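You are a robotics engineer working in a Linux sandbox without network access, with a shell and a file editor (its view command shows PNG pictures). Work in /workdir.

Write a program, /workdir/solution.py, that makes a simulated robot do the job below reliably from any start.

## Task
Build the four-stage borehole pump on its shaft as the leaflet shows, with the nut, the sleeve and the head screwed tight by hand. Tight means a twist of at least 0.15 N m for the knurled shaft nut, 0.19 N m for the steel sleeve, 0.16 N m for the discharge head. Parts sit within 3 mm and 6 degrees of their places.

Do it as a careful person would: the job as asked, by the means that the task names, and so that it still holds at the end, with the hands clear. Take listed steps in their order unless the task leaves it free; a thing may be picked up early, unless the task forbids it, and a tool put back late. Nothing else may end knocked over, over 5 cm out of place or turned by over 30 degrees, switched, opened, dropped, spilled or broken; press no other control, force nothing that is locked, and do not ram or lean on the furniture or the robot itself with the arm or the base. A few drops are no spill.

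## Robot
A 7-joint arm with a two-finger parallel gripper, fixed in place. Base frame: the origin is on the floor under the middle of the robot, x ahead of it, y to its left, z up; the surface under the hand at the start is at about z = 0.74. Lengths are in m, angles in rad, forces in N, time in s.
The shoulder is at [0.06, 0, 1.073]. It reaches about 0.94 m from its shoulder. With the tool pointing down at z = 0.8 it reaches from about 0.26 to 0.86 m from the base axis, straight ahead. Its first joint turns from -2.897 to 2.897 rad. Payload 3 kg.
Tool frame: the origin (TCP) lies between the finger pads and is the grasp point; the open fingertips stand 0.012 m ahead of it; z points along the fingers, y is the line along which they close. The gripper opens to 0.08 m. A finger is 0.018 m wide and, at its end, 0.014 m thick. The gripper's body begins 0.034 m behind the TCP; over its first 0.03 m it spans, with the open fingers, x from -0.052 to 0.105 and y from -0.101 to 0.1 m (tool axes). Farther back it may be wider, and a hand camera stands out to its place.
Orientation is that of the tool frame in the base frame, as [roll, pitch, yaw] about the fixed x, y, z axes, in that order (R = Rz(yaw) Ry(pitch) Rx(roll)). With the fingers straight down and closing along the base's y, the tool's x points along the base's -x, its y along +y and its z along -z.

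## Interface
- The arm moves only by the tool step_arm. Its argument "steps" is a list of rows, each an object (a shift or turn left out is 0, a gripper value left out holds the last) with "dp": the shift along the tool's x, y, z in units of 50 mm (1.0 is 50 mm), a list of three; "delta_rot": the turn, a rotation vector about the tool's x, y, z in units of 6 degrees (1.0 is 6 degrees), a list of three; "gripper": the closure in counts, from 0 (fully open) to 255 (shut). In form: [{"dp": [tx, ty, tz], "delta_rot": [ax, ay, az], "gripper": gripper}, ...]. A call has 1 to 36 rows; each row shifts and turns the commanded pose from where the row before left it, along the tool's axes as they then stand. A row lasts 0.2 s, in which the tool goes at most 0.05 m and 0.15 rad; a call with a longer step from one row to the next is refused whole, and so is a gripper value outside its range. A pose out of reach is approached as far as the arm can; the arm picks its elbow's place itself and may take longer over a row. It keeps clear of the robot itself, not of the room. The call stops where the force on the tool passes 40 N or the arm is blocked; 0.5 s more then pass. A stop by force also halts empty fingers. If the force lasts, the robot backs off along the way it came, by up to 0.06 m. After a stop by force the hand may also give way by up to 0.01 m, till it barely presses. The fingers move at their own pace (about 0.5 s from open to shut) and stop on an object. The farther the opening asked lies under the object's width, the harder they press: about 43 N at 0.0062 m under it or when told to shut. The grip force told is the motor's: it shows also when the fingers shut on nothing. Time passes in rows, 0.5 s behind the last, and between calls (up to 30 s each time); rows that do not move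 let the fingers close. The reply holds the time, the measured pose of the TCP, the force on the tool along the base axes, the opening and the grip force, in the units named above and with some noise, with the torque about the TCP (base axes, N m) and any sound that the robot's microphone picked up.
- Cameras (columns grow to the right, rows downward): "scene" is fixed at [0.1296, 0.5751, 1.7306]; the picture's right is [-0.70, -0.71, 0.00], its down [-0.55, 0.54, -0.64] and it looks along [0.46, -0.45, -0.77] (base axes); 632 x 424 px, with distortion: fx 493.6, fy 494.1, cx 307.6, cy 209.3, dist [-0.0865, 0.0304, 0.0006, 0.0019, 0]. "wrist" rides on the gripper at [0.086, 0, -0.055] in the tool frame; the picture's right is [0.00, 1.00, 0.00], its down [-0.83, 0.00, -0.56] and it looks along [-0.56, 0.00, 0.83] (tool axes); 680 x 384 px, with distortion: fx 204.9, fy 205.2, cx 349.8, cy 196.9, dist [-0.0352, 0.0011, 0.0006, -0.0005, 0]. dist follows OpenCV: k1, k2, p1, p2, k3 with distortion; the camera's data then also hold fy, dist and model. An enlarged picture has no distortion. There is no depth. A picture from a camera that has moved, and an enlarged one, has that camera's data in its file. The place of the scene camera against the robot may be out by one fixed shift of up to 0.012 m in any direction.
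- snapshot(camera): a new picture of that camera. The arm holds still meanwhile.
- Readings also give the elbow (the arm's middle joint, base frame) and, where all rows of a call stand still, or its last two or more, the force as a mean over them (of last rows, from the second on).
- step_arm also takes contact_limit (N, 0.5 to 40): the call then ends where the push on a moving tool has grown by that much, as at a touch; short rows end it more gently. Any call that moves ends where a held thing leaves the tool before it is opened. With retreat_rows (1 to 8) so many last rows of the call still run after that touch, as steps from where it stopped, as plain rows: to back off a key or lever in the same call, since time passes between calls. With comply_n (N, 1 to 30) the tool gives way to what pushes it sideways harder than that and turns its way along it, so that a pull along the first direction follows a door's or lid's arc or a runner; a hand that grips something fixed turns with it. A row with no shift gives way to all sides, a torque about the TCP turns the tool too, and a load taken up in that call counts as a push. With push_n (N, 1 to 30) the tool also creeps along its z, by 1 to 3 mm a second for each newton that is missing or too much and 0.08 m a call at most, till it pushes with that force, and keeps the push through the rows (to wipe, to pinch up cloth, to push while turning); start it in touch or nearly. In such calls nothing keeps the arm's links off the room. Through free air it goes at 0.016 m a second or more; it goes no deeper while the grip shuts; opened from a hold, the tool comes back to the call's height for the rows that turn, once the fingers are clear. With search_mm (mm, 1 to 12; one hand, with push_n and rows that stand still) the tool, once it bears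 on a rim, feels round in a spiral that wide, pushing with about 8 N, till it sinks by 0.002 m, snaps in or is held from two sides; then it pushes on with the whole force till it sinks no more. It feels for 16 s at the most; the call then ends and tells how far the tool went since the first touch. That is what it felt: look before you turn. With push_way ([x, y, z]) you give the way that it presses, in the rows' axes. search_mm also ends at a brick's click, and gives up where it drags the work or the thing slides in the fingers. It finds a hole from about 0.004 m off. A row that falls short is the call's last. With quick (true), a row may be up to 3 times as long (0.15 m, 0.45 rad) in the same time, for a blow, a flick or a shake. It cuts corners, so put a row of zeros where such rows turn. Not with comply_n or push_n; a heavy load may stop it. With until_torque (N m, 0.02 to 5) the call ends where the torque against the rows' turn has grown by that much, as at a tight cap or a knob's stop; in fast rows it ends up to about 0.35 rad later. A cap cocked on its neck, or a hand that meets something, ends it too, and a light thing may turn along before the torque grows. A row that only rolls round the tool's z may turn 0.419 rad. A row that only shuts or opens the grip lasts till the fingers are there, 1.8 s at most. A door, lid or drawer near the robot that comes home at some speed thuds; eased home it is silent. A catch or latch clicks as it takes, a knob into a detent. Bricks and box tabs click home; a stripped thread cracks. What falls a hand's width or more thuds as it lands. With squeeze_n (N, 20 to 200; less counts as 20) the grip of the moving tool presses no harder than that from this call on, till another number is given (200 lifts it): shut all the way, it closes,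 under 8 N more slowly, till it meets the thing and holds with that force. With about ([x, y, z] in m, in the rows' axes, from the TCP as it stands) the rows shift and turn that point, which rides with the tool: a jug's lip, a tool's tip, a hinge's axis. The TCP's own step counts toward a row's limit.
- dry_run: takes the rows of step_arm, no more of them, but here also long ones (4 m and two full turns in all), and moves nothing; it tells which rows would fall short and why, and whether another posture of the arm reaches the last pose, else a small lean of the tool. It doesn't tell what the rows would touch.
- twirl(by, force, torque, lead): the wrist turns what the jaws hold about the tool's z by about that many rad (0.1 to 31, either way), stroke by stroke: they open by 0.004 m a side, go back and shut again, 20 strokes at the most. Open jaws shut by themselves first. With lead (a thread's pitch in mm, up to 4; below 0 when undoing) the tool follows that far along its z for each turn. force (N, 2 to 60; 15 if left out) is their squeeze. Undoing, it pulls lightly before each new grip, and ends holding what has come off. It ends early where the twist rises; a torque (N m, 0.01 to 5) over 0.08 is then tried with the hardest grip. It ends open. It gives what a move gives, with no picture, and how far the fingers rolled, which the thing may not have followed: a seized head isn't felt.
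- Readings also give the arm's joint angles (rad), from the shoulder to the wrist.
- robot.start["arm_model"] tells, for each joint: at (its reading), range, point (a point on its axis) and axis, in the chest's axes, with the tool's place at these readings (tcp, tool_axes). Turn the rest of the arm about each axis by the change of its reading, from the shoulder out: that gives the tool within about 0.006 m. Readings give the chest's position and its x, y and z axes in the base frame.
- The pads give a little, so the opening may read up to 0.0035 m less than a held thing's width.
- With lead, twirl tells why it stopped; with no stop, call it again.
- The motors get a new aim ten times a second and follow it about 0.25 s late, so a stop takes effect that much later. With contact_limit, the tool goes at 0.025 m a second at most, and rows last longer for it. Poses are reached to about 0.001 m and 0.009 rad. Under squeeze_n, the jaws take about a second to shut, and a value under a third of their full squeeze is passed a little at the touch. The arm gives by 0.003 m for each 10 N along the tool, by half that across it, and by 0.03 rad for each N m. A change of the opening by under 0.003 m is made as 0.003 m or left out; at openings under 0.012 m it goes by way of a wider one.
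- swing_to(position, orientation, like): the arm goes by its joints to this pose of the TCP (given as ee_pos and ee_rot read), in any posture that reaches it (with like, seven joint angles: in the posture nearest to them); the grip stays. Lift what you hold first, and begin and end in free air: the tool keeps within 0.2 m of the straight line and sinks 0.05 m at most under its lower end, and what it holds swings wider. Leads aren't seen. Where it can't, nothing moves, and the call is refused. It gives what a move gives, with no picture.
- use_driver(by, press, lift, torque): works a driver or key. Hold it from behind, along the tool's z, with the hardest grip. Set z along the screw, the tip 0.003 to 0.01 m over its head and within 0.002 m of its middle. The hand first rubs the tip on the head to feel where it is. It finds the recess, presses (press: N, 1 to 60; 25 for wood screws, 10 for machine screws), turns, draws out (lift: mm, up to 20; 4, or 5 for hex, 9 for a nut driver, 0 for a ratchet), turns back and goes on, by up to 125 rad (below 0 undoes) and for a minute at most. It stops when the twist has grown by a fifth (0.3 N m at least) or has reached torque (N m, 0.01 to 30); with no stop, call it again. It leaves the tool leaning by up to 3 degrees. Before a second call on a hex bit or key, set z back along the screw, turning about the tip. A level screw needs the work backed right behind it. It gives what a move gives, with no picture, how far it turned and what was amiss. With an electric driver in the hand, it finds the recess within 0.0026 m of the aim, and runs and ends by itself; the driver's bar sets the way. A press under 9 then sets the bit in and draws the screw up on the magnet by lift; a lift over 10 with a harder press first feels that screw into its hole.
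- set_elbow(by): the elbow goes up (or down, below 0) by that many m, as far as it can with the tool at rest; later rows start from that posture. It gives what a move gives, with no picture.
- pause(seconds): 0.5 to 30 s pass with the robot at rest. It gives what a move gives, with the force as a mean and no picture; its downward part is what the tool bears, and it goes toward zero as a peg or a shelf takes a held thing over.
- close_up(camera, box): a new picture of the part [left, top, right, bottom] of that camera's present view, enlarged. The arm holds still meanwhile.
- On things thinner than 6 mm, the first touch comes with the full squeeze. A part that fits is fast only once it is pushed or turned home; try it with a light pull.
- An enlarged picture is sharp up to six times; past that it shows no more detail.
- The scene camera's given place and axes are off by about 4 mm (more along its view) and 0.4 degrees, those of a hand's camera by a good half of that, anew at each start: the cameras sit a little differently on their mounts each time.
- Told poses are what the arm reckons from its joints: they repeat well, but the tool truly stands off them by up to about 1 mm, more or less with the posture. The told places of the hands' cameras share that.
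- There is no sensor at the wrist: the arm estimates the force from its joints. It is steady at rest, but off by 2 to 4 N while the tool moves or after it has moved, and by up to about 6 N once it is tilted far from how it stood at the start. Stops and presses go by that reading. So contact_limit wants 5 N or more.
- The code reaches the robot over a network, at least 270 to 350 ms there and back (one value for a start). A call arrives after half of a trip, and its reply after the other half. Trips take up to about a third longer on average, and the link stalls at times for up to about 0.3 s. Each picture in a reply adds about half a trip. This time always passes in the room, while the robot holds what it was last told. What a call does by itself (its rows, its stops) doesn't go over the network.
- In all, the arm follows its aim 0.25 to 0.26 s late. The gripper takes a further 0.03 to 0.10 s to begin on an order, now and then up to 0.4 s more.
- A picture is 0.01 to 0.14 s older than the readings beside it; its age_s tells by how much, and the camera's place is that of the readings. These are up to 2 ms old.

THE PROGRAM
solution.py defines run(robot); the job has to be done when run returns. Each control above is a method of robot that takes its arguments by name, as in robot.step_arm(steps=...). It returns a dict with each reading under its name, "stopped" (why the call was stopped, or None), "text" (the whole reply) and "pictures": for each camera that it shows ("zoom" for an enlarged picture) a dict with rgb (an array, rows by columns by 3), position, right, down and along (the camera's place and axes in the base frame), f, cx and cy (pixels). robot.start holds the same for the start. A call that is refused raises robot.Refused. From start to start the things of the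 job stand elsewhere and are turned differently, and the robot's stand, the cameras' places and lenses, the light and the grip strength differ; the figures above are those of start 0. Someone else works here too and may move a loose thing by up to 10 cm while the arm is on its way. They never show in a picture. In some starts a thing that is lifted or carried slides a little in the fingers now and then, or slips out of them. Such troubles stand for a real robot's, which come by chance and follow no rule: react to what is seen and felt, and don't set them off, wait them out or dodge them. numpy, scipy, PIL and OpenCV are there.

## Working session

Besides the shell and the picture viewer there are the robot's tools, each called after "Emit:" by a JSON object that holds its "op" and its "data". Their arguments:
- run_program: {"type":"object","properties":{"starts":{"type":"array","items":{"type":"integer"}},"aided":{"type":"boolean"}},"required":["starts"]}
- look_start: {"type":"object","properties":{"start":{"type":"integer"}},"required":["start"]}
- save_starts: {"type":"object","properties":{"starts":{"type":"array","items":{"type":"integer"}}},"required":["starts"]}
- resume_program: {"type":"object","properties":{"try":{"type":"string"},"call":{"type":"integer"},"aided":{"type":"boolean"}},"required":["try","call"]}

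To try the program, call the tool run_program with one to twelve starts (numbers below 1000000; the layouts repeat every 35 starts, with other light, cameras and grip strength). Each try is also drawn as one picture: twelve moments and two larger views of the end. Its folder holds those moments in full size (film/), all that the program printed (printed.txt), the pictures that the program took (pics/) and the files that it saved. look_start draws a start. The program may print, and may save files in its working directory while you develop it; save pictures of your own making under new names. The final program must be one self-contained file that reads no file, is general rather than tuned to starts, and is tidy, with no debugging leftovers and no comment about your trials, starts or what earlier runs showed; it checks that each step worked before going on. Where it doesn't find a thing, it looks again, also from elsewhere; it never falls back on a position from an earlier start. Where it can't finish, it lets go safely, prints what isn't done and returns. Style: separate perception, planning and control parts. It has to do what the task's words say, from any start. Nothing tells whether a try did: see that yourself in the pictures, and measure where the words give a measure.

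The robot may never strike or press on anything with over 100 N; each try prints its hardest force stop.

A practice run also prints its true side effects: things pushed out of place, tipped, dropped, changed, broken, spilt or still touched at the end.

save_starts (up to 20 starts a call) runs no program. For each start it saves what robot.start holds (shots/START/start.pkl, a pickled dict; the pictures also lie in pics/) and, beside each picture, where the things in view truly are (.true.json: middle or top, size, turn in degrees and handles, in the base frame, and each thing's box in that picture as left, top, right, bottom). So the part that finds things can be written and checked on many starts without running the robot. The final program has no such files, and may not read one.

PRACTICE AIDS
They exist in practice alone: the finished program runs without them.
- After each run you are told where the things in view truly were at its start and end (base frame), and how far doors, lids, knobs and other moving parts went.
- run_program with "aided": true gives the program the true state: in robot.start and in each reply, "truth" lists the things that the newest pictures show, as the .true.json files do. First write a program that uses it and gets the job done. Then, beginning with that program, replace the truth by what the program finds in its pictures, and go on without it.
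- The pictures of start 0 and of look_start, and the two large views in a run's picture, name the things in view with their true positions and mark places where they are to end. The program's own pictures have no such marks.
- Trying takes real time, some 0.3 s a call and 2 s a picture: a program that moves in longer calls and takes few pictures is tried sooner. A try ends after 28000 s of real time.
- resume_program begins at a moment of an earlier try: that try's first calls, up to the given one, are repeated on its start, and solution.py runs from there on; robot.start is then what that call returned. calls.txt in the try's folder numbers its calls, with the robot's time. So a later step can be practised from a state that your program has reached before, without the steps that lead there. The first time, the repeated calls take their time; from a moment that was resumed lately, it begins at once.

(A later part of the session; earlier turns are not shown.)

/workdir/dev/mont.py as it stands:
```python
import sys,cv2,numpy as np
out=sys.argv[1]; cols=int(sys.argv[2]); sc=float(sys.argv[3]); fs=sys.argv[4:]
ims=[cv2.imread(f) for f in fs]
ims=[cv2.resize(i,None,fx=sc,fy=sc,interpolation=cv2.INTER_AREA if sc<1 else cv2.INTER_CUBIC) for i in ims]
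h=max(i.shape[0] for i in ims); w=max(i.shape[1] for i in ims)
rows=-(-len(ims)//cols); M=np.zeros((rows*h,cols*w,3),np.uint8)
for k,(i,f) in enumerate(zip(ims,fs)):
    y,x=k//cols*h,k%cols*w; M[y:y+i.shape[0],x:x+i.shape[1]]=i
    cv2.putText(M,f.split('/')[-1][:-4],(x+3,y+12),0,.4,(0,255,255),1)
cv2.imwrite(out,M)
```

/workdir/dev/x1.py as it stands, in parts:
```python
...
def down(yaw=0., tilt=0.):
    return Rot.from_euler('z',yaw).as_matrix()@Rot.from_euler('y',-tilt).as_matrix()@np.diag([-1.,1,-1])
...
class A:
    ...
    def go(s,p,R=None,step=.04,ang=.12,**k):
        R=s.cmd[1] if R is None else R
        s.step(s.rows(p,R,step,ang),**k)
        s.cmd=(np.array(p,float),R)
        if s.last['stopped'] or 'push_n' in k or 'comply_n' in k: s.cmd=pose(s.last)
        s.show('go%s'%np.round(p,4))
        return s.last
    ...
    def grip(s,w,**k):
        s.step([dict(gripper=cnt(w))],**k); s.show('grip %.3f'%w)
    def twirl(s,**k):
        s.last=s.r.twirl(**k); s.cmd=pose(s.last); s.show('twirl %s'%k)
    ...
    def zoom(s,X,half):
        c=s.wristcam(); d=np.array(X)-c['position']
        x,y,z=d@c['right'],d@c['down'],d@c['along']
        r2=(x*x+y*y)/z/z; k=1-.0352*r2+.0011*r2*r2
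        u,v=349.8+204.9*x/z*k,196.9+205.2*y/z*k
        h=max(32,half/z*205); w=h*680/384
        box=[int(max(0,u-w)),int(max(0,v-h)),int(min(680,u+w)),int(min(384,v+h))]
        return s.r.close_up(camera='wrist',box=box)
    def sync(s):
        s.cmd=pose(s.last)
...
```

```bash
cd /workdir; cat runs/010_start0/printed.txt | cut -c1-200 | grep -v '^\.\.\.' | grep -v '^go'
```

```text
[0.6542, 0.0993, 0.9091] [('bush', 0.888, 5.0), (' nut', 0.9, -159.0)]
grip 0.000 [0.6536, 0.1, 0.9055] [3.14, 0.005, -0.843] F [-3.0, -0.3, 0.8] M [-0.13, -0.23, 0.21] op 0.0205 42.9 t 551.3 ['mean force: [-2.36, 0.11, 0.59]']
-1.822 [-0.12, 0.05, 0.29] [-2.7, -0.3, 0.7] 0.0208 None [('bush', 0.888, 4.0), (' nut', 0.9, -162.0)] []
-1.628 [-0.21, -0.14, 0.34] [-1.9, 0.6, 1.2] 0.0208 None [('bush', 0.888, 4.0), (' nut', 0.9, -168.0)] []
-1.421 [0.06, 0.06, 0.08] [0.2, -1.6, -0.8] 0.0208 None [('bush', 0.888, 4.0), (' nut', 0.9, -168.0)] []
-1.227 [0.05, 0.16, 0.11] [2.0, 0.6, 0.7] 0.0205 None [('bush', 0.888, 4.0), (' nut', 0.9, -168.0)] []
-1.025 [-0.09, -0.07, 0.17] [3.5, 0.4, -0.3] 0.0208 None [('bush', 0.888, 4.0), (' nut', 0.9, -168.0)] []
-0.834 [0.01, 0.29, 0.48] [-1.1, -0.3, 1.4] 0.0211 None [('bush', 0.888, 4.0), (' nut', 0.9, -169.0)] []
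-0.62 [-0.24, 0.33, 0.06] [2.8, 1.1, 0.0] 0.0208 None [('bush', 0.888, 4.0), (' nut', 0.9, -169.0)] []
-0.431 [-0.07, 0.07, 0.28] [3.7, 0.1, -0.2] 0.0205 None [('bush', 0.888, 4.0), (' nut', 0.9, -169.0)] []
-0.232 [0.34, -0.13, 0.12] [0.3, -3.3, 0.9] 0.0208 None [('bush', 0.888, 4.0), (' nut', 0.9, -169.0)] []
-0.038 [0.08, 0.11, 0.33] [-1.7, -2.8, 0.6] 0.0211 None [('bush', 0.888, 4.0), (' nut', 0.9, -169.0)] []
0.162 [0.03, 0.17, 0.19] [0.9, -1.7, 1.4] 0.0208 None [('bush', 0.888, 4.0), (' nut', 0.9, -169.0)] []
0.36 [-0.23, -0.13, 0.11] [-1.5, -1.6, -0.1] 0.0208 None [('bush', 0.888, 4.0), (' nut', 0.9, -170.0)] []
0.557 [0.26, -0.16, 0.17] [-1.4, -0.4, 1.1] 0.0208 None [('bush', 0.888, 4.0), (' nut', 0.9, -170.0)] []
0.756 [0.23, 0.01, 0.18] [-1.1, 0.0, 1.5] 0.0211 None [('bush', 0.888, 4.0), (' nut', 0.9, -170.0)] []
grip 0.035 [0.6541, 0.0995, 0.9055] [-3.14, -0.002, 2.513] F [-0.3, 0.4, 1.1] M [0.1, 0.13, 0.06] op 0.0351 0.1 t 583.9 ['mean force: [-0.31, 0.45, 1.12]']
grip 0.000 [0.6541, 0.0999, 0.9054] [-3.142, 0.001, -0.845] F [-3.1, 0.3, 0.4] M [-0.08, 0.02, 0.05] op 0.0208 42.9 t 593.6 ['mean force: [-0.99, 1.26, -0.8]']
-1.805 [-0.39, 0.21, 0.17] [0.0, 2.5, 0.9] 0.0205 None [('bush', 0.888, 4.0), (' nut', 0.9, -170.0)] []
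-1.611 [-0.14, -0.42, 0.2] [-1.6, 1.6, 0.4] 0.0208 None [('bush', 0.888, 3.0), (' nut', 0.9, -170.0)] []
-1.41 [-0.41, -0.02, -0.18] [1.6, 2.0, -0.8] 0.0211 None [('bush', 0.888, 3.0), (' nut', 0.9, -171.0)] []
-1.215 [-0.17, -0.15, 0.35] [0.4, 0.7, 0.6] 0.0208 None [('bush', 0.888, 3.0), (' nut', 0.9, -171.0)] []
-1.016 [0.02, -0.08, 0.34] [3.0, 0.5, -0.4] 0.0205 None [('bush', 0.888, 3.0), (' nut', 0.9, -171.0)] []
-0.826 [-0.15, -0.24, 0.41] [-1.9, 0.4, 1.1] 0.0208 None [('bush', 0.888, 3.0), (' nut', 0.9, -171.0)] []
-0.616 [-0.12, -0.18, 0.16] [-0.4, -1.0, 1.3] 0.0208 None [('bush', 0.888, 3.0), (' nut', 0.9, -171.0)] []
-0.422 [0.2, 0.22, 0.12] [3.3, -2.6, 0.2] 0.0205 None [('bush', 0.888, 3.0), (' nut', 0.9, -171.0)] []
-0.225 [0.33, -0.11, 0.14] [1.0, -3.3, 0.3] 0.0208 None [('bush', 0.888, 3.0), (' nut', 0.9, -172.0)] []
-0.03 [0.24, -0.1, 0.13] [0.9, -4.5, 1.0] 0.0211 None [('bush', 0.888, 3.0), (' nut', 0.9, -172.0)] []
0.173 [0.0, -0.1, 0.26] [0.0, -1.1, -0.2] 0.0208 None [('bush', 0.888, 3.0), (' nut', 0.9, -172.0)] []
0.372 [-0.05, -0.08, 0.14] [0.3, 1.5, -0.1] 0.0205 None [('bush', 0.888, 3.0), (' nut', 0.9, -172.0)] []
0.571 [0.19, -0.12, 0.12] [0.2, 1.4, -0.1] 0.0208 None [('bush', 0.888, 3.0), (' nut', 0.9, -172.0)] []
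0.768 [0.06, -0.34, 0.15] [-2.4, 1.0, -0.2] 0.0211 None [('bush', 0.888, 3.0), (' nut', 0.9, -172.0)] []
grip 0.035 [0.6541, 0.0996, 0.9056] [-3.142, 0.0, 2.506] F [-1.6, 1.3, -0.5] M [-0.06, -0.19, 0.11] op 0.0351 0.1 t 626.2 ['mean force: [-1.62, 1.34, -0.49]']
grip 0.000 [0.6541, 0.1, 0.9055] [3.138, 0.002, -0.843] F [-2.9, 0.0, 2.5] M [-0.09, -0.04, -0.03] op 0.0208 43.4 t 636.2 ['mean force: [-1.81, 0.31, 1.28]']
-1.801 [-0.2, -0.23, 0.17] [-0.1, 1.1, -0.3] 0.0208 None [('bush', 0.888, 3.0), (' nut', 0.9, -173.0)] []
-1.606 [-0.34, -0.01, 0.35] [-0.6, 0.6, 0.3] 0.0208 None [('bush', 0.888, 3.0), (' nut', 0.9, -173.0)] []
-1.41 [-0.3, 0.24, 0.17] [1.7, 2.1, -1.2] 0.0211 None [('bush', 0.888, 3.0), (' nut', 0.9, -173.0)] []
-1.215 [-0.24, 0.12, 0.14] [4.0, 0.5, 0.3] 0.0208 None [('bush', 0.888, 3.0), (' nut', 0.9, -173.0)] []
-1.014 [-0.12, -0.1, 0.01] [2.5, 0.8, 1.2] 0.0205 None [('bush', 0.888, 3.0), (' nut', 0.9, -173.0)] []
-0.824 [-0.05, -0.01, 0.32] [-0.3, 0.9, 1.2] 0.0208 None [('bush', 0.888, 2.0), (' nut', 0.9, -173.0)] []
-0.613 [-0.26, -0.05, 0.0] [3.1, -0.7, -0.5] 0.0208 None [('bush', 0.888, 2.0), (' nut', 0.9, -174.0)] []
-0.421 [-0.24, 0.01, 0.1] [2.3, -1.7, 0.0] 0.0208 None [('bush', 0.888, 2.0), (' nut', 0.9, -174.0)] []
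-0.223 [-0.15, 0.01, 0.15] [-1.1, 0.3, 0.6] 0.0205 None [('bush', 0.888, 2.0), (' nut', 0.9, -174.0)] []
-0.026 [-0.33, 0.12, 0.3] [2.3, -0.9, 0.2] 0.0208 None [('bush', 0.888, 2.0), (' nut', 0.9, -174.0)] []
0.175 [-0.37, -0.16, 0.09] [-1.8, 2.1, 0.9] 0.0208 None [('bush', 0.888, 2.0), (' nut', 0.9, -174.0)] []
0.372 [-0.24, -0.15, 0.04] [-2.1, 0.8, 0.9] 0.0205 None [('bush', 0.888, 2.0), (' nut', 0.9, -174.0)] []
0.567 [-0.26, -0.16, 0.13] [-1.2, 2.4, -0.9] 0.0208 None [('bush', 0.888, 2.0), (' nut', 0.9, -175.0)] []
0.766 [-0.05, -0.33, 0.14] [-3.5, 0.5, 0.8] 0.0211 None [('bush', 0.888, 2.0), (' nut', 0.9, -175.0)] []
grip 0.035 [0.6541, 0.0997, 0.9055] [-3.141, 0.0, 2.503] F [-1.8, 0.4, -0.6] M [-0.01, -0.22, 0.03] op 0.0351 0.0 t 669.2 ['mean force: [-1.81, 0.56, -0.59]']
```

```bash
cd /workdir
cat dev/x1.py > solution.py; cat >> solution.py <<'E'
def run(robot):
    a=A(robot)
    c=np.array([.54,-.221,.768]); yaw=np.radians(14); u=np.array([np.cos(yaw),np.sin(yaw),0])
    def sl():
        r=robot.snapshot(camera='wrist'); print('   ',[(t['centre'],t['yaw'],t['tilt']) for t in r['truth'] if 'sleeve' in t['name']], a.last['joint angles'])
    g=c-u*.055+[0,0,.002]
    a.go(g+[0,0,.2],down(yaw)); a.go(g+[0,0,.06]); a.sync(); a.go(g,down(yaw),step=.01)
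    a.grip(0); sl()
    for z in (.79,.83,.87,.93):
        a.z(z,step=.01); sl()
    r=robot.pause(seconds=2); print(r['force'],r['torque'])
    a.go([.45,-.15,.95],down(-.37+1.57)); sl()
    for t in (-.5,-1.0,-1.4):
        a.go([.45,-.15,.95],down(-.37+1.57,-t)); sl()
    robot.snapshot(camera='scene')
    a.go([.45,-.15,.95],down(-.37+1.57,0))
    for t in (.5,1.0,1.4):
        a.go([.45,-.15,.95],down(-.37+1.57,-t)); sl()
    robot.snapshot(camera='scene')
    print('.'*2000)
E
```

```text
(no output)
```

Emit:
{"op": "run_program", "data": {"starts": [0], "aided": true}}

```text
start 0: the program ran to its end; ended at 43 s after 31 calls; force stops 0; side effects: bh sleeve is still touched; picture: runs/011_start0/film.png
truly, at the start (base frame, m): stage impeller middle [0.402, 0.199, 0.751], turned 1.0 degrees; diffuser bowl middle [0.645, -0.311, 0.751], turned 102.0 degrees; stage impeller middle [0.703, 0.239, 0.751], turned -90.0 degrees; diffuser bowl middle [0.811, -0.159, 0.751], turned -10.0 degrees; stage impeller middle [0.553, -0.101, 0.751], turned -120.0 degrees; diffuser bowl middle [0.815, -0.275, 0.751], turned 4.0 degrees; stage impeller middle [0.788, 0.467, 0.751], turned 145.0 degrees; diffuser bowl middle [0.685, -0.169, 0.751], turned 63.0 degrees; shaft bush middle [0.543, 0.178, 0.746], turned 46.0 degrees; valve seat middle [0.501, 0.114, 0.758], turned 88.0 degrees; check valve middle [0.774, 0.327, 0.752], turned 113.0 degrees; knurled shaft nut middle [0.735, 0.165, 0.746], turned -165.0 degrees; steel sleeve middle [0.54, -0.221, 0.768], turned 14.0 degrees; discharge head middle [0.733, -0.046, 0.759], turned 142.0 degrees
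truly, at the end (base frame, m): stage impeller middle [0.402, 0.199, 0.751], turned 1.0 degrees; diffuser bowl middle [0.645, -0.311, 0.751], turned 102.0 degrees; stage impeller middle [0.703, 0.239, 0.751], turned -90.0 degrees; diffuser bowl middle [0.811, -0.159, 0.751], turned -10.0 degrees; diffuser bowl middle [0.815, -0.275, 0.751], turned 4.0 degrees; stage impeller middle [0.788, 0.467, 0.751], turned 145.0 degrees; shaft bush middle [0.543, 0.178, 0.746], turned 46.0 degrees; valve seat middle [0.501, 0.114, 0.758], turned 88.0 degrees; check valve middle [0.774, 0.327, 0.752], turned 113.0 degrees; knurled shaft nut middle [0.735, 0.165, 0.746], turned -165.0 degrees; steel sleeve middle [0.452, -0.148, 0.896], turned 70.0 degrees; discharge head middle [0.733, -0.046, 0.759], turned 142.0 degrees
72, 2.571, -0.686, 0.92, -0.925]
go[ 0.45 -0.15  0.95] [0.4495, -0.1497, 0.9509] [3.137, -1.0, -1.941] F [-0.1, 0.0, -2.5] M [-0.05, -0.03, 0.05] op 0.0559 42.9 t 39.4 []
    [([0.459, -0.128, 0.901], 70.0, 153)] [0.133, 0.052, -0.147, 2.457, -0.948, 1.304, -0.616]
go[ 0.45 -0.15  0.95] [0.4503, -0.1498, 0.9512] [-3.136, -1.398, -1.944] F [0.8, 0.0, -2.1] M [-0.12, -0.09, 0.03] op 0.0559 43.3 t 41.6 []
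    [([0.452, -0.148, 0.896], 70.0, 176)] [0.211, 0.265, -0.115, 2.36, -1.063, 1.62, -0.469]
................................................................................................................................................................................................................................................................................................................................................................................................................................................................................................................................................................................................................................................................................................................................................................................................................................................................................................................................................................................................................................................................................................................................................................................................................................................................................................................................................................................................................................................................................................................................................................................................................................................................................................................................................................................................................................................................................................................................................................................................................................................................................
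```

```bash
cd /workdir; cat runs/011_start0/printed.txt | cut -c1-250 | grep -v '^\.\.\.'; cd runs/011_start0/pics; python3 ../../../dev/mont.py /tmp/a.png 4 .5 $(ls *.png | tail -n +3)
```

```text
go[ 0.4866 -0.2343  0.97  ] [0.4868, -0.2348, 0.9697] [-3.14, 0.004, -2.897] F [0.9, -1.0, -0.9] M [0.01, 0.14, 0.28] op 0.0799 0.1 t 1.9 []
go[ 0.4866 -0.2343  0.83  ] [0.4871, -0.2347, 0.8303] [-3.14, 0.002, -2.897] F [-2.3, 0.0, -0.1] M [-0.26, -0.19, 0.02] op 0.0799 0.2 t 3.6 []
go[ 0.4866 -0.2343  0.77  ] [0.4855, -0.234, 0.7702] [-3.14, 0.0, -2.896] F [-1.5, -0.1, 0.1] M [-0.03, -0.19, 0.35] op 0.0799 0.1 t 5.8 []
grip 0.000 [0.4855, -0.2337, 0.7702] [3.142, 0.0, -2.896] F [-1.6, 0.1, 0.3] M [-0.02, -0.07, 0.29] op 0.0559 42.5 t 7.8 ['mean force: [-1.51, -0.06, 0.11]']
    [([0.54, -0.221, 0.768], -76.0, 90)] [-0.166, 0.469, -0.272, 2.396, 0.403, 0.314, -1.04]
go[ 0.4866 -0.2343  0.79  ] [0.4855, -0.2335, 0.7897] [-3.141, -0.007, -2.895] F [-0.6, 0.3, -3.3] M [-0.03, -0.01, 0.07] op 0.0559 43.0 t 9.8 []
    [([0.54, -0.221, 0.785], 20.0, 92)] [-0.129, 0.415, -0.318, 2.412, 0.356, 0.358, -1.002]
go[ 0.4866 -0.2343  0.83  ] [0.4855, -0.234, 0.8302] [3.14, -0.002, -2.897] F [-0.8, 1.1, -3.2] M [-0.21, 0.1, -0.03] op 0.0559 42.6 t 12.2 []
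    [([0.54, -0.221, 0.826], 18.0, 92)] [-0.035, 0.311, -0.428, 2.433, 0.298, 0.445, -0.962]
go[ 0.4866 -0.2343  0.87  ] [0.4857, -0.2337, 0.8698] [3.14, -0.002, -2.896] F [-0.2, -0.2, -5.1] M [0.1, 0.24, -0.13] op 0.0559 42.9 t 14.6 []
    [([0.54, -0.221, 0.865], 19.0, 93)] [0.002, 0.199, -0.483, 2.445, 0.185, 0.531, -0.88]
go[ 0.4866 -0.2343  0.93  ] [0.4864, -0.2337, 0.9303] [3.14, -0.002, -2.896] F [-1.2, -0.1, -5.4] M [-0.01, -0.17, -0.06] op 0.0559 43.4 t 17.5 []
    [([0.54, -0.221, 0.926], 19.0, 93)] [0.019, 0.044, -0.52, 2.429, 0.035, 0.679, -0.771]
[-1.2, -0.4, -4.6] [0.02, -0.12, -0.11]
go[ 0.45 -0.15  0.95] [0.4491, -0.1501, 0.9503] [3.14, 0.0, -1.944] F [-0.5, -0.5, -2.9] M [-0.12, -0.09, 0.37] op 0.0559 43.5 t 23.4 []
    [([0.47, -0.099, 0.946], 73.0, 93)] [0.087, -0.216, -0.469, 2.637, -0.15, 0.705, -1.456]
go[ 0.45 -0.15  0.95] [0.4495, -0.1499, 0.9504] [3.138, 0.497, -1.943] F [-0.1, -0.4, -4.3] M [0.0, -0.07, 0.17] op 0.0559 43.0 t 25.9 []
    [([0.469, -0.103, 0.971], -113.0, 65)] [0.237, -0.19, -0.761, 2.59, 0.499, 0.831, -2.075]
go[ 0.45 -0.15  0.95] [0.4495, -0.1497, 0.9511] [-3.14, 1.004, -1.943] F [2.4, 0.2, -4.6] M [0.13, 0.21, 0.58] op 0.0559 43.4 t 28.3 []
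    [([0.463, -0.117, 0.993], -112.0, 37)] [0.225, 0.084, -0.953, 2.459, 1.009, 1.354, -2.56]
go[ 0.45 -0.15  0.95] [0.4491, -0.1499, 0.9504] [-3.131, 1.403, -1.93] F [2.1, -1.7, -5.8] M [0.41, 0.17, 0.67] op 0.0559 43.1 t 30.6 []
    [([0.456, -0.136, 1.003], -112.0, 14)] [0.016, 0.414, -0.88, 2.339, 1.236, 1.894, -2.779]
go[ 0.45 -0.15  0.95] [0.4496, -0.15, 0.9504] [3.138, -0.003, -1.939] F [-0.1, 0.5, -3.7] M [-0.33, 0.15, 0.27] op 0.0559 43.1 t 35.0 []
go[ 0.45 -0.15  0.95] [0.4498, -0.1499, 0.9504] [3.14, -0.498, -1.939] F [0.1, 0.8, -2.9] M [-0.26, 0.09, 0.14] op 0.0559 42.8 t 37.0 []
    [([0.467, -0.109, 0.919], 70.0, 124)] [0.061, -0.138, -0.272, 2.571, -0.686, 0.92, -0.925]
go[ 0.45 -0.15  0.95] [0.4495, -0.1497, 0.9509] [3.137, -1.0, -1.941] F [-0.1, 0.0, -2.5] M [-0.05, -0.03, 0.05] op 0.0559 42.9 t 39.4 []
    [([0.459, -0.128, 0.901], 70.0, 153)] [0.133, 0.052, -0.147, 2.457, -0.948, 1.304, -0.616]
go[ 0.45 -0.15  0.95] [0.4503, -0.1498, 0.9512] [-3.136, -1.398, -1.944] F [0.8, 0.0, -2.1] M [-0.12, -0.09, 0.03] op 0.0559 43.3 t 41.6 []
    [([0.452, -0.148, 0.896], 70.0, 176)] [0.211, 0.265, -0.115, 2.36, -1.063, 1.62, -0.469]
```

View /tmp/a.png

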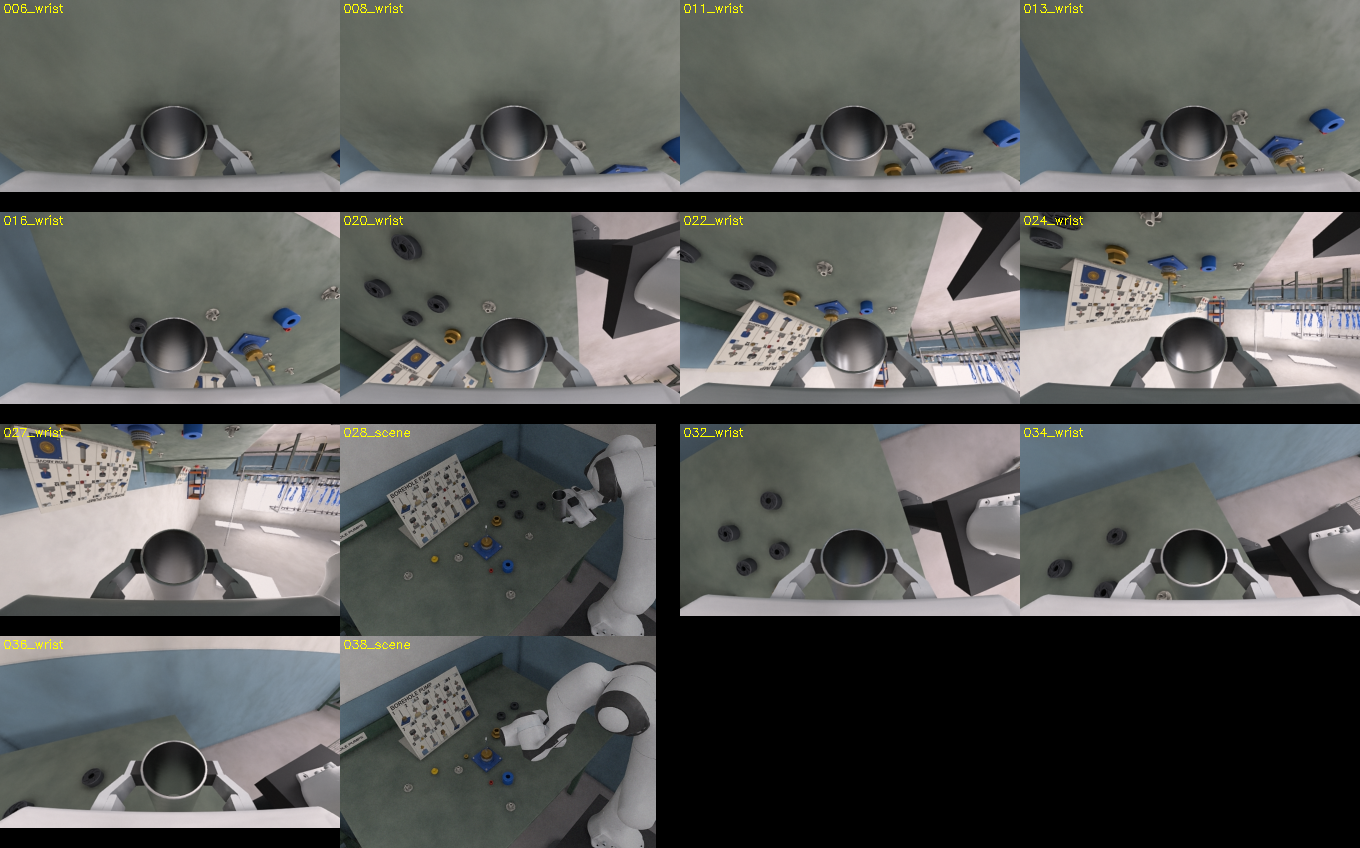

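```bash
cd /workdir; awk '$2>222 && $2<234' runs/008_start0/calls.txt
cat dev/x1.py > solution.py; cat >> solution.py <<'E'
def run(robot):
    a=A(robot)
    S=np.array([.6545,.1000])
    def tr(*names):
        r=robot.snapshot(camera='wrist'); out=[t for t in r['truth'] if any(n in t['name'] for n in names)]
        print('   TRUTH',[(t['name'],t['centre'],t['yaw'],t['tilt'],t['foot_top_z']) for t in out]); return out
    def pick(xy,yaw,z,w,sq,H=1.0):
        a.z(H); a.go([*xy,H],down(yaw)); a.grip(w); a.z(z+.03); a.sync(); a.go([*xy,z],down(yaw),step=.01)
        a.grip(0,squeeze_n=sq); a.z(z+.02,step=.01); a.z(H)
        a.zoom(a.cmd[0]-[0,0,.012],.04)
    def put(yaw,z0,z1,w,zl,H=1.0,lim=10):
        a.go([*S,H],down(yaw)); a.z(z0+.01); a.sync(); a.go([*S,z0],down(yaw))
        a.z(z1,step=.005,contact_limit=lim)
        if w is None: return
        a.grip(w); a.z(max(.93,z0)); a.zoom([*S,zl],.045)
    def screw(lead,torque,force):
        for i in range(5):
            a.twirl(by=31,force=force,torque=torque,lead=lead); tr('sleeve','head','nut')
            if a.last['stopped']: break
    xy=np.array([.815,-.275]); yaw=np.arctan2(xy[1],xy[0]-.06); R=down(yaw,.2)
    a.z(1.0); a.go([.75,-.25,1.0],R); a.grip(.07); a.go([*xy,.85]); a.sync(); a.go([*xy,.762],R,step=.01); a.grip(0,squeeze_n=30); a.z(.8); a.go([.77,-.28,.8]); a.z(.762,step=.005); a.grip(.07); a.z(.9)
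    t=min(tr('bowl'),key=lambda t:t['centre'][1])
    pick(t['centre'][:2],-1.2,.764,.07,30)
    put(0,.935,.885,.07,.87)
    pick([.543,.178],np.radians(40),.755,.03,30)
    put(0,.93,.897,.03,.89)
    pick([.735,.165],0.3,.755,.035,30)
    put(0,.93,.905,None,.89)
    screw(1.0,.25,15)
    pick([.501,.114],0,.779,.07,30)
    put(0,.96,.915,.07,.9); tr('seat')
    pick([.774,.327],.4,.766,.04,30)
    put(0,.96,.93,.04,.92); tr('valve','bowl')
    c=np.array([.54,-.221,.768]); yaw=np.radians(14); u=np.array([np.cos(yaw),np.sin(yaw),0])
    g=c-u*.053+[0,0,.002]
    a.z(1.05); a.go([*g[:2],1.05],down(yaw)); a.grip(.08); a.go(g+[0,0,.06]); a.sync(); a.go(g,down(yaw),step=.01)
    a.grip(0,squeeze_n=200); a.z(.8,step=.01); a.z(.95); P=np.array([.5,-.1])
    a.go([*P,.95],down(-.22+1.57)); a.go([*P,.95],down(-.22+1.57,-1.48)); tr('sleeve')
    a.z(.875); a.z(.855,step=.005,contact_limit=6); a.grip(.08); tr('sleeve')
    a.go(a.cmd[0]-a.cmd[1][:,2]*.06); a.z(1.0); a.go([*P,1.0],down(0))
    t=tr('sleeve')[0]
    pick(t['centre'][:2],0,.877,.08,200,H=1.13)
    put(0,1.09,.91,None,.9,H=1.13,lim=15); tr('sleeve'); robot.close_up(camera='scene',box=[230,150,360,290])
    screw(1.5,.4,30)
    pick([.733,-.046],np.radians(142+30-180),.776,.07,40,H=1.05)
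    put(0,.99,.95,None,.9,H=1.05); tr('head')
    screw(1.5,.4,30)
    a.z(1.05); tr('sleeve','head','valve','bowl'); robot.close_up(camera='scene',box=[230,150,360,290])
    print('.'*2000)
E
```

```text
133 223.3 s step_arm
134 224.6 s step_arm
135 225.0 s close_up
136 226.4 s step_arm
137 229.8 s step_arm
138 233.5 s step_arm
```

Emit:
{"op": "resume_program", "data": {"try": "008_start0", "call": 136, "aided": true}}

```text
start 0: the program ran to its end; ended at 681 s after 152 calls; force stops 0; side effects: none; picture: runs/012_start0/film.png
truly, at the start (base frame, m): stage impeller middle [0.402, 0.199, 0.751], turned 1.0 degrees; diffuser bowl middle [0.645, -0.311, 0.751], turned 102.0 degrees; stage impeller middle [0.703, 0.239, 0.751], turned -90.0 degrees; diffuser bowl middle [0.811, -0.159, 0.751], turned -10.0 degrees; stage impeller middle [0.553, -0.101, 0.751], turned -120.0 degrees; diffuser bowl middle [0.815, -0.275, 0.751], turned 4.0 degrees; stage impeller middle [0.788, 0.467, 0.751], turned 145.0 degrees; diffuser bowl middle [0.685, -0.169, 0.751], turned 63.0 degrees; shaft bush middle [0.543, 0.178, 0.746], turned 46.0 degrees; valve seat middle [0.501, 0.114, 0.758], turned 88.0 degrees; check valve middle [0.774, 0.327, 0.752], turned 113.0 degrees; knurled shaft nut middle [0.735, 0.165, 0.746], turned -165.0 degrees; steel sleeve middle [0.54, -0.221, 0.768], turned 14.0 degrees; discharge head middle [0.733, -0.046, 0.759], turned 142.0 degrees
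truly, at the end (base frame, m): diffuser bowl middle [0.654, 0.101, 0.826], turned 109.0 degrees; diffuser bowl middle [0.654, 0.1, 0.848], turned 14.0 degrees; diffuser bowl middle [0.796, -0.297, 0.751], turned 5.0 degrees; stage impeller middle [0.655, 0.1, 0.871], turned 86.0 degrees; diffuser bowl middle [0.655, 0.1, 0.804], turned 66.0 degrees; shaft bush middle [0.655, 0.1, 0.888], turned 8.0 degrees; valve seat middle [0.938, -0.221, 0.765], turned 108.0 degrees; check valve middle [0.707, -0.388, 0.752], turned 33.0 degrees; knurled shaft nut middle [0.655, 0.1, 0.9], turned -164.0 degrees; steel sleeve middle [0.704, 0.011, 0.768], turned 136.0 degrees; discharge head middle [0.548, 0.011, 0.766], turned -65.0 degrees; leaflet middle [0.99, 0.138, 0.873], turned -85.0 degrees
26], 109.0, 0, [0.815, 0.837]), ('diffuser bowl', [0.654, 0.1, 0.848], 14.0, 0, [0.837, 0.859]), ('diffuser bowl', [0.796, -0.297, 0.751], 5.0, 0, [0.74, 0.762]), ('diffuser bowl', [0.655, 0.1, 0.804], 66.0, 0, [0.793, 0.815]), ('valve seat', [0.938, -0.221, 0.765], 108.0, 90, [0.73, 0.8]), ('check valve', [0.707, -0.388, 0.752], 33.0, 119, [0.726, 0.778]), ('steel sleeve', [0.704, 0.011, 0.768], 136.0, 90, [0.729, 0.807]), ('discharge head', [0.548, 0.011, 0.766], -65.0, 105, [0.723, 0.808])]
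................................................................................................................................................................................................................................................................................................................................................................................................................................................................................................................................................................................................................................................................................................................................................................................................................................................................................................................................................................................................................................................................................................................................................................................................................................................................................................................................................................................................................................................................................................................................................................................................................................................................................................................................................................................................................................................................................................................................................................................................................................................................................
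```

```bash
cd /workdir; grep -E "grip 0.000|stopp|twirl|TRUTH|sound|0.1   0.9" runs/012_start0/printed.txt | sed "s/the force on the tool changed.*//; s/'mean force[^']*'//" | cut -c1-330; cd runs/012_start0/pics; python3 ../../../dev/mont.py /tmp/a.png 4 .5 $(ls *.png | tail -24)
```

```text
grip 0.000 [0.8152, -0.2753, 0.762] [-3.142, 0.201, 2.786] F [-0.9, 0.8, 0.7] M [-0.05, 0.04, 0.13] op 0.0491 28.5 t 240.1 []
   TRUTH [('diffuser bowl', [0.654, 0.101, 0.826], 102.0, 0, [0.815, 0.837]), ('diffuser bowl', [0.77, -0.279, 0.751], 4.0, 0, [0.74, 0.762]), ('diffuser bowl', [0.655, 0.1, 0.804], 66.0, 0, [0.793, 0.815])]
grip 0.000 [0.7737, -0.2785, 0.7735] [3.129, 0.009, 1.943] F [1.4, 1.4, 14.7] M [-0.01, -0.32, 0.31] op 0.0 25.7 t 260.7 []
go[0.6545 0.1    0.885 ] [0.655, 0.0994, 0.9167] [-3.138, 0.0, 3.14] F [-1.6, -0.6, 1.0] M [0.02, -0.09, 0.15] op 0.0 26.0 t 272.6 ["stopped in row 7: 
grip 0.000 [0.5425, 0.179, 0.755] [3.141, 0.003, -2.442] F [-1.1, -0.8, 0.8] M [0.13, -0.06, 0.18] op 0.0159 28.1 t 286.7 []
grip 0.000 [0.7343, 0.1643, 0.7545] [3.14, -0.003, -2.843] F [0.2, 0.1, -0.3] M [0.01, 0.13, 0.14] op 0.0211 27.5 t 311.0 []
go[0.6545 0.1    0.905 ] [0.6542, 0.0993, 0.9139] [-3.138, -0.003, 3.136] F [-1.5, 0.6, 0.9] M [-0.26, -0.31, 0.14] op 0.0211 27.1 t 321.5 ["stopped in row 6: 
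twirl {'by': 31, 'force': 15, 'torque': 0.25, 'lead': 1.0} [0.6549, 0.0998, 0.912] [-3.136, 0.0, 1.032] F [0.4, 0.9, 0.4] M [-0.26, 0.15, 0.08] op 0.0332 0.2 t 381.5 [, 'fingers rolled: 17.802', 'strokes: 7']
   TRUTH [('knurled shaft nut', [0.655, 0.1, 0.903], -130.0, 0, [0.897, 0.909]), ('steel sleeve', [0.54, -0.221, 0.768], 14.0, 90, [0.74, 0.796]), ('discharge head', [0.733, -0.046, 0.759], 142.0, 0, [0.74, 0.778])]
twirl {'by': 31, 'force': 15, 'torque': 0.25, 'lead': 1.0} [0.6553, 0.0996, 0.9089] [3.138, -0.005, 1.024] F [-0.3, 0.4, 1.7] M [-0.03, -0.11, 0.2] op 0.0332 0.1 t 452.0 [, 'fingers rolled: 18.85', 'strokes: 7']
   TRUTH [('knurled shaft nut', [0.655, 0.1, 0.9], -132.0, 0, [0.894, 0.906]), ('steel sleeve', [0.54, -0.221, 0.768], 14.0, 90, [0.74, 0.796]), ('discharge head', [0.733, -0.046, 0.759], 142.0, 0, [0.74, 0.778])]
twirl {'by': 31, 'force': 15, 'torque': 0.25, 'lead': 1.0} [0.6544, 0.0995, 0.909] [3.141, 0.007, -2.772] F [0.2, -0.3, 1.7] M [0.22, 0.14, 0.15] op 0.034 0.0 t 496.5 [, 'fingers rolled: 4.677', 'strokes: 5', 'stopped: the twist at the wrist rose to the torque asked for']
   TRUTH [('knurled shaft nut', [0.655, 0.1, 0.9], -165.0, 0, [0.894, 0.906]), ('steel sleeve', [0.54, -0.221, 0.768], 14.0, 90, [0.74, 0.796]), ('discharge head', [0.733, -0.046, 0.759], 142.0, 0, [0.74, 0.778])]
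grip 0.000 [0.5008, 0.1141, 0.779] [-3.142, 0.0, -3.14] F [0.4, 1.7, 1.1] M [-0.33, 0.09, 0.22] op 0.0491 28.0 t 507.7 []
   TRUTH [('valve seat', [0.654, 0.106, 0.89], 90.0, 20, [0.863, 0.918])]
grip 0.000 [0.7737, 0.3271, 0.766] [-3.138, 0.004, -2.744] F [-2.1, 0.6, -0.6] M [-0.08, -0.25, -0.03] op 0.013 25.4 t 534.5 []
go[0.6545 0.1    0.93  ] [0.6545, 0.0999, 0.9358] [3.141, -0.002, 3.138] F [-0.7, -0.7, 1.3] M [0.08, -0.15, 0.23] op 0.0127 24.8 t 545.7 ["stopped in row 6: 
   TRUTH [('diffuser bowl', [0.654, 0.101, 0.826], 102.0, 0, [0.815, 0.837]), ('diffuser bowl', [0.655, 0.101, 0.848], -11.0, 0, [0.837, 0.859]), ('diffuser bowl', [0.796, -0.297, 0.751], 5.0, 0, [0.74, 0.762]), ('diffuser bowl', [0.655, 0.1, 0.804], 66.0, 0, [0.793, 0.815]), ('valve seat', [0.654, 0.106, 0.89], 89.0, 20, [0.862
grip 0.000 [0.4878, -0.2339, 0.7695] [-3.14, -0.003, -2.894] F [-1.0, 0.0, 1.0] M [0.13, -0.12, 0.03] op 0.0559 43.4 t 561.2 []
go[ 0.5  -0.1   0.95] [0.4988, -0.0997, 0.9491] [-3.14, -0.002, -1.791] F [0.7, 0.6, -3.7] M [-0.1, 0.03, 0.03] op 0.0559 43.3 t 567.7 []
go[ 0.5  -0.1   0.95] [0.4995, -0.0998, 0.9501] [-3.119, -1.479, -1.812] F [1.4, 2.4, -1.6] M [0.05, 0.16, -0.13] op 0.0559 43.0 t 571.2 []
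   TRUTH [('steel sleeve', [0.501, -0.097, 0.897], 78.0, 176, [0.824, 0.97])]
go[ 0.5   -0.1    0.855] [0.4994, -0.1004, 0.8647] [3.122, -1.485, -1.77] F [-0.9, 0.9, 0.8] M [-0.04, 0.14, 0.23] op 0.0559 43.2 t 574.9 ["stopped in row 4: 
   TRUTH [('steel sleeve', [0.501, -0.094, 0.811], 78.0, 179, [0.74, 0.883])]
   TRUTH [('steel sleeve', [0.502, -0.093, 0.811], 78.0, 180, [0.74, 0.881])]
grip 0.000 [0.5021, -0.0932, 0.877] [3.142, 0.0, -3.141] F [-0.7, 0.1, 0.7] M [0.02, -0.17, 0.0] op 0.0554 43.4 t 594.6 []
go[0.6545 0.1    0.91  ] [0.6547, 0.1003, 1.0432] [3.136, 0.002, 3.142] F [-0.1, 1.5, -0.7] M [-0.21, 0.11, 0.1] op 0.0551 42.7 t 606.7 ["stopped in row 13: 
   TRUTH [('steel sleeve', [0.655, 0.101, 0.977], 78.0, 180, [0.906, 1.048])]
twirl {'by': 31, 'force': 30, 'torque': 0.4, 'lead': 1.5} [0.6555, 0.0996, 1.0396] [3.131, -0.003, -1.574] F [-2.0, 0.0, 1.2] M [-0.16, -0.16, 0.31] op 0.0 0.1 t 630.3 [, 'heard: thud, thud, thud', 'fingers rolled: 1.571', 'strokes: 2', 'stopped: the grip shut on nothing']
   TRUTH [('knurled shaft nut', [0.655, 0.1, 0.9], -165.0, 0, [0.894, 0.906]), ('steel sleeve', [0.711, 0.004, 0.768], -39.0, 90, [0.733, 0.802]), ('discharge head', [0.736, -0.047, 0.759], 139.0, 0, [0.74, 0.778])]
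grip 0.000 [0.7323, -0.0457, 0.7767] [-3.14, -0.002, 3.004] F [0.4, 0.4, 2.6] M [-0.17, 0.01, 0.14] op 0.0421 42.7 t 643.1 []
   TRUTH [('discharge head', [0.657, 0.1, 0.93], 149.0, 0, [0.911, 0.95])]
twirl {'by': 31, 'force': 30, 'torque': 0.4, 'lead': 1.5} [0.6535, 0.099, 0.9472] [3.14, -0.005, -2.093] F [-1.7, 0.8, 0.7] M [-0.01, -0.2, 0.07] op 0.0 0.1 t 678.0 [, 'heard: thud', 'fingers rolled: 2.094', 'strokes: 2', 'stopped: the grip shut on nothing']
   TRUTH [('knurled shaft nut', [0.655, 0.1, 0.9], -164.0, 0, [0.894, 0.906]), ('steel sleeve', [0.704, 0.011, 0.768], 136.0, 90, [0.729, 0.807]), ('discharge head', [0.548, 0.011, 0.766], -65.0, 105, [0.723, 0.808])]
   TRUTH [('diffuser bowl', [0.654, 0.101, 0.826], 109.0, 0, [0.815, 0.837]), ('diffuser bowl', [0.654, 0.1, 0.848], 14.0, 0, [0.837, 0.859]), ('diffuser bowl', [0.796, -0.297, 0.751], 5.0, 0, [0.74, 0.762]), ('diffuser bowl', [0.655, 0.1, 0.804], 66.0, 0, [0.793, 0.815]), ('valve seat', [0.938, -0.221, 0.765], 108.0, 90, [0.73,
```

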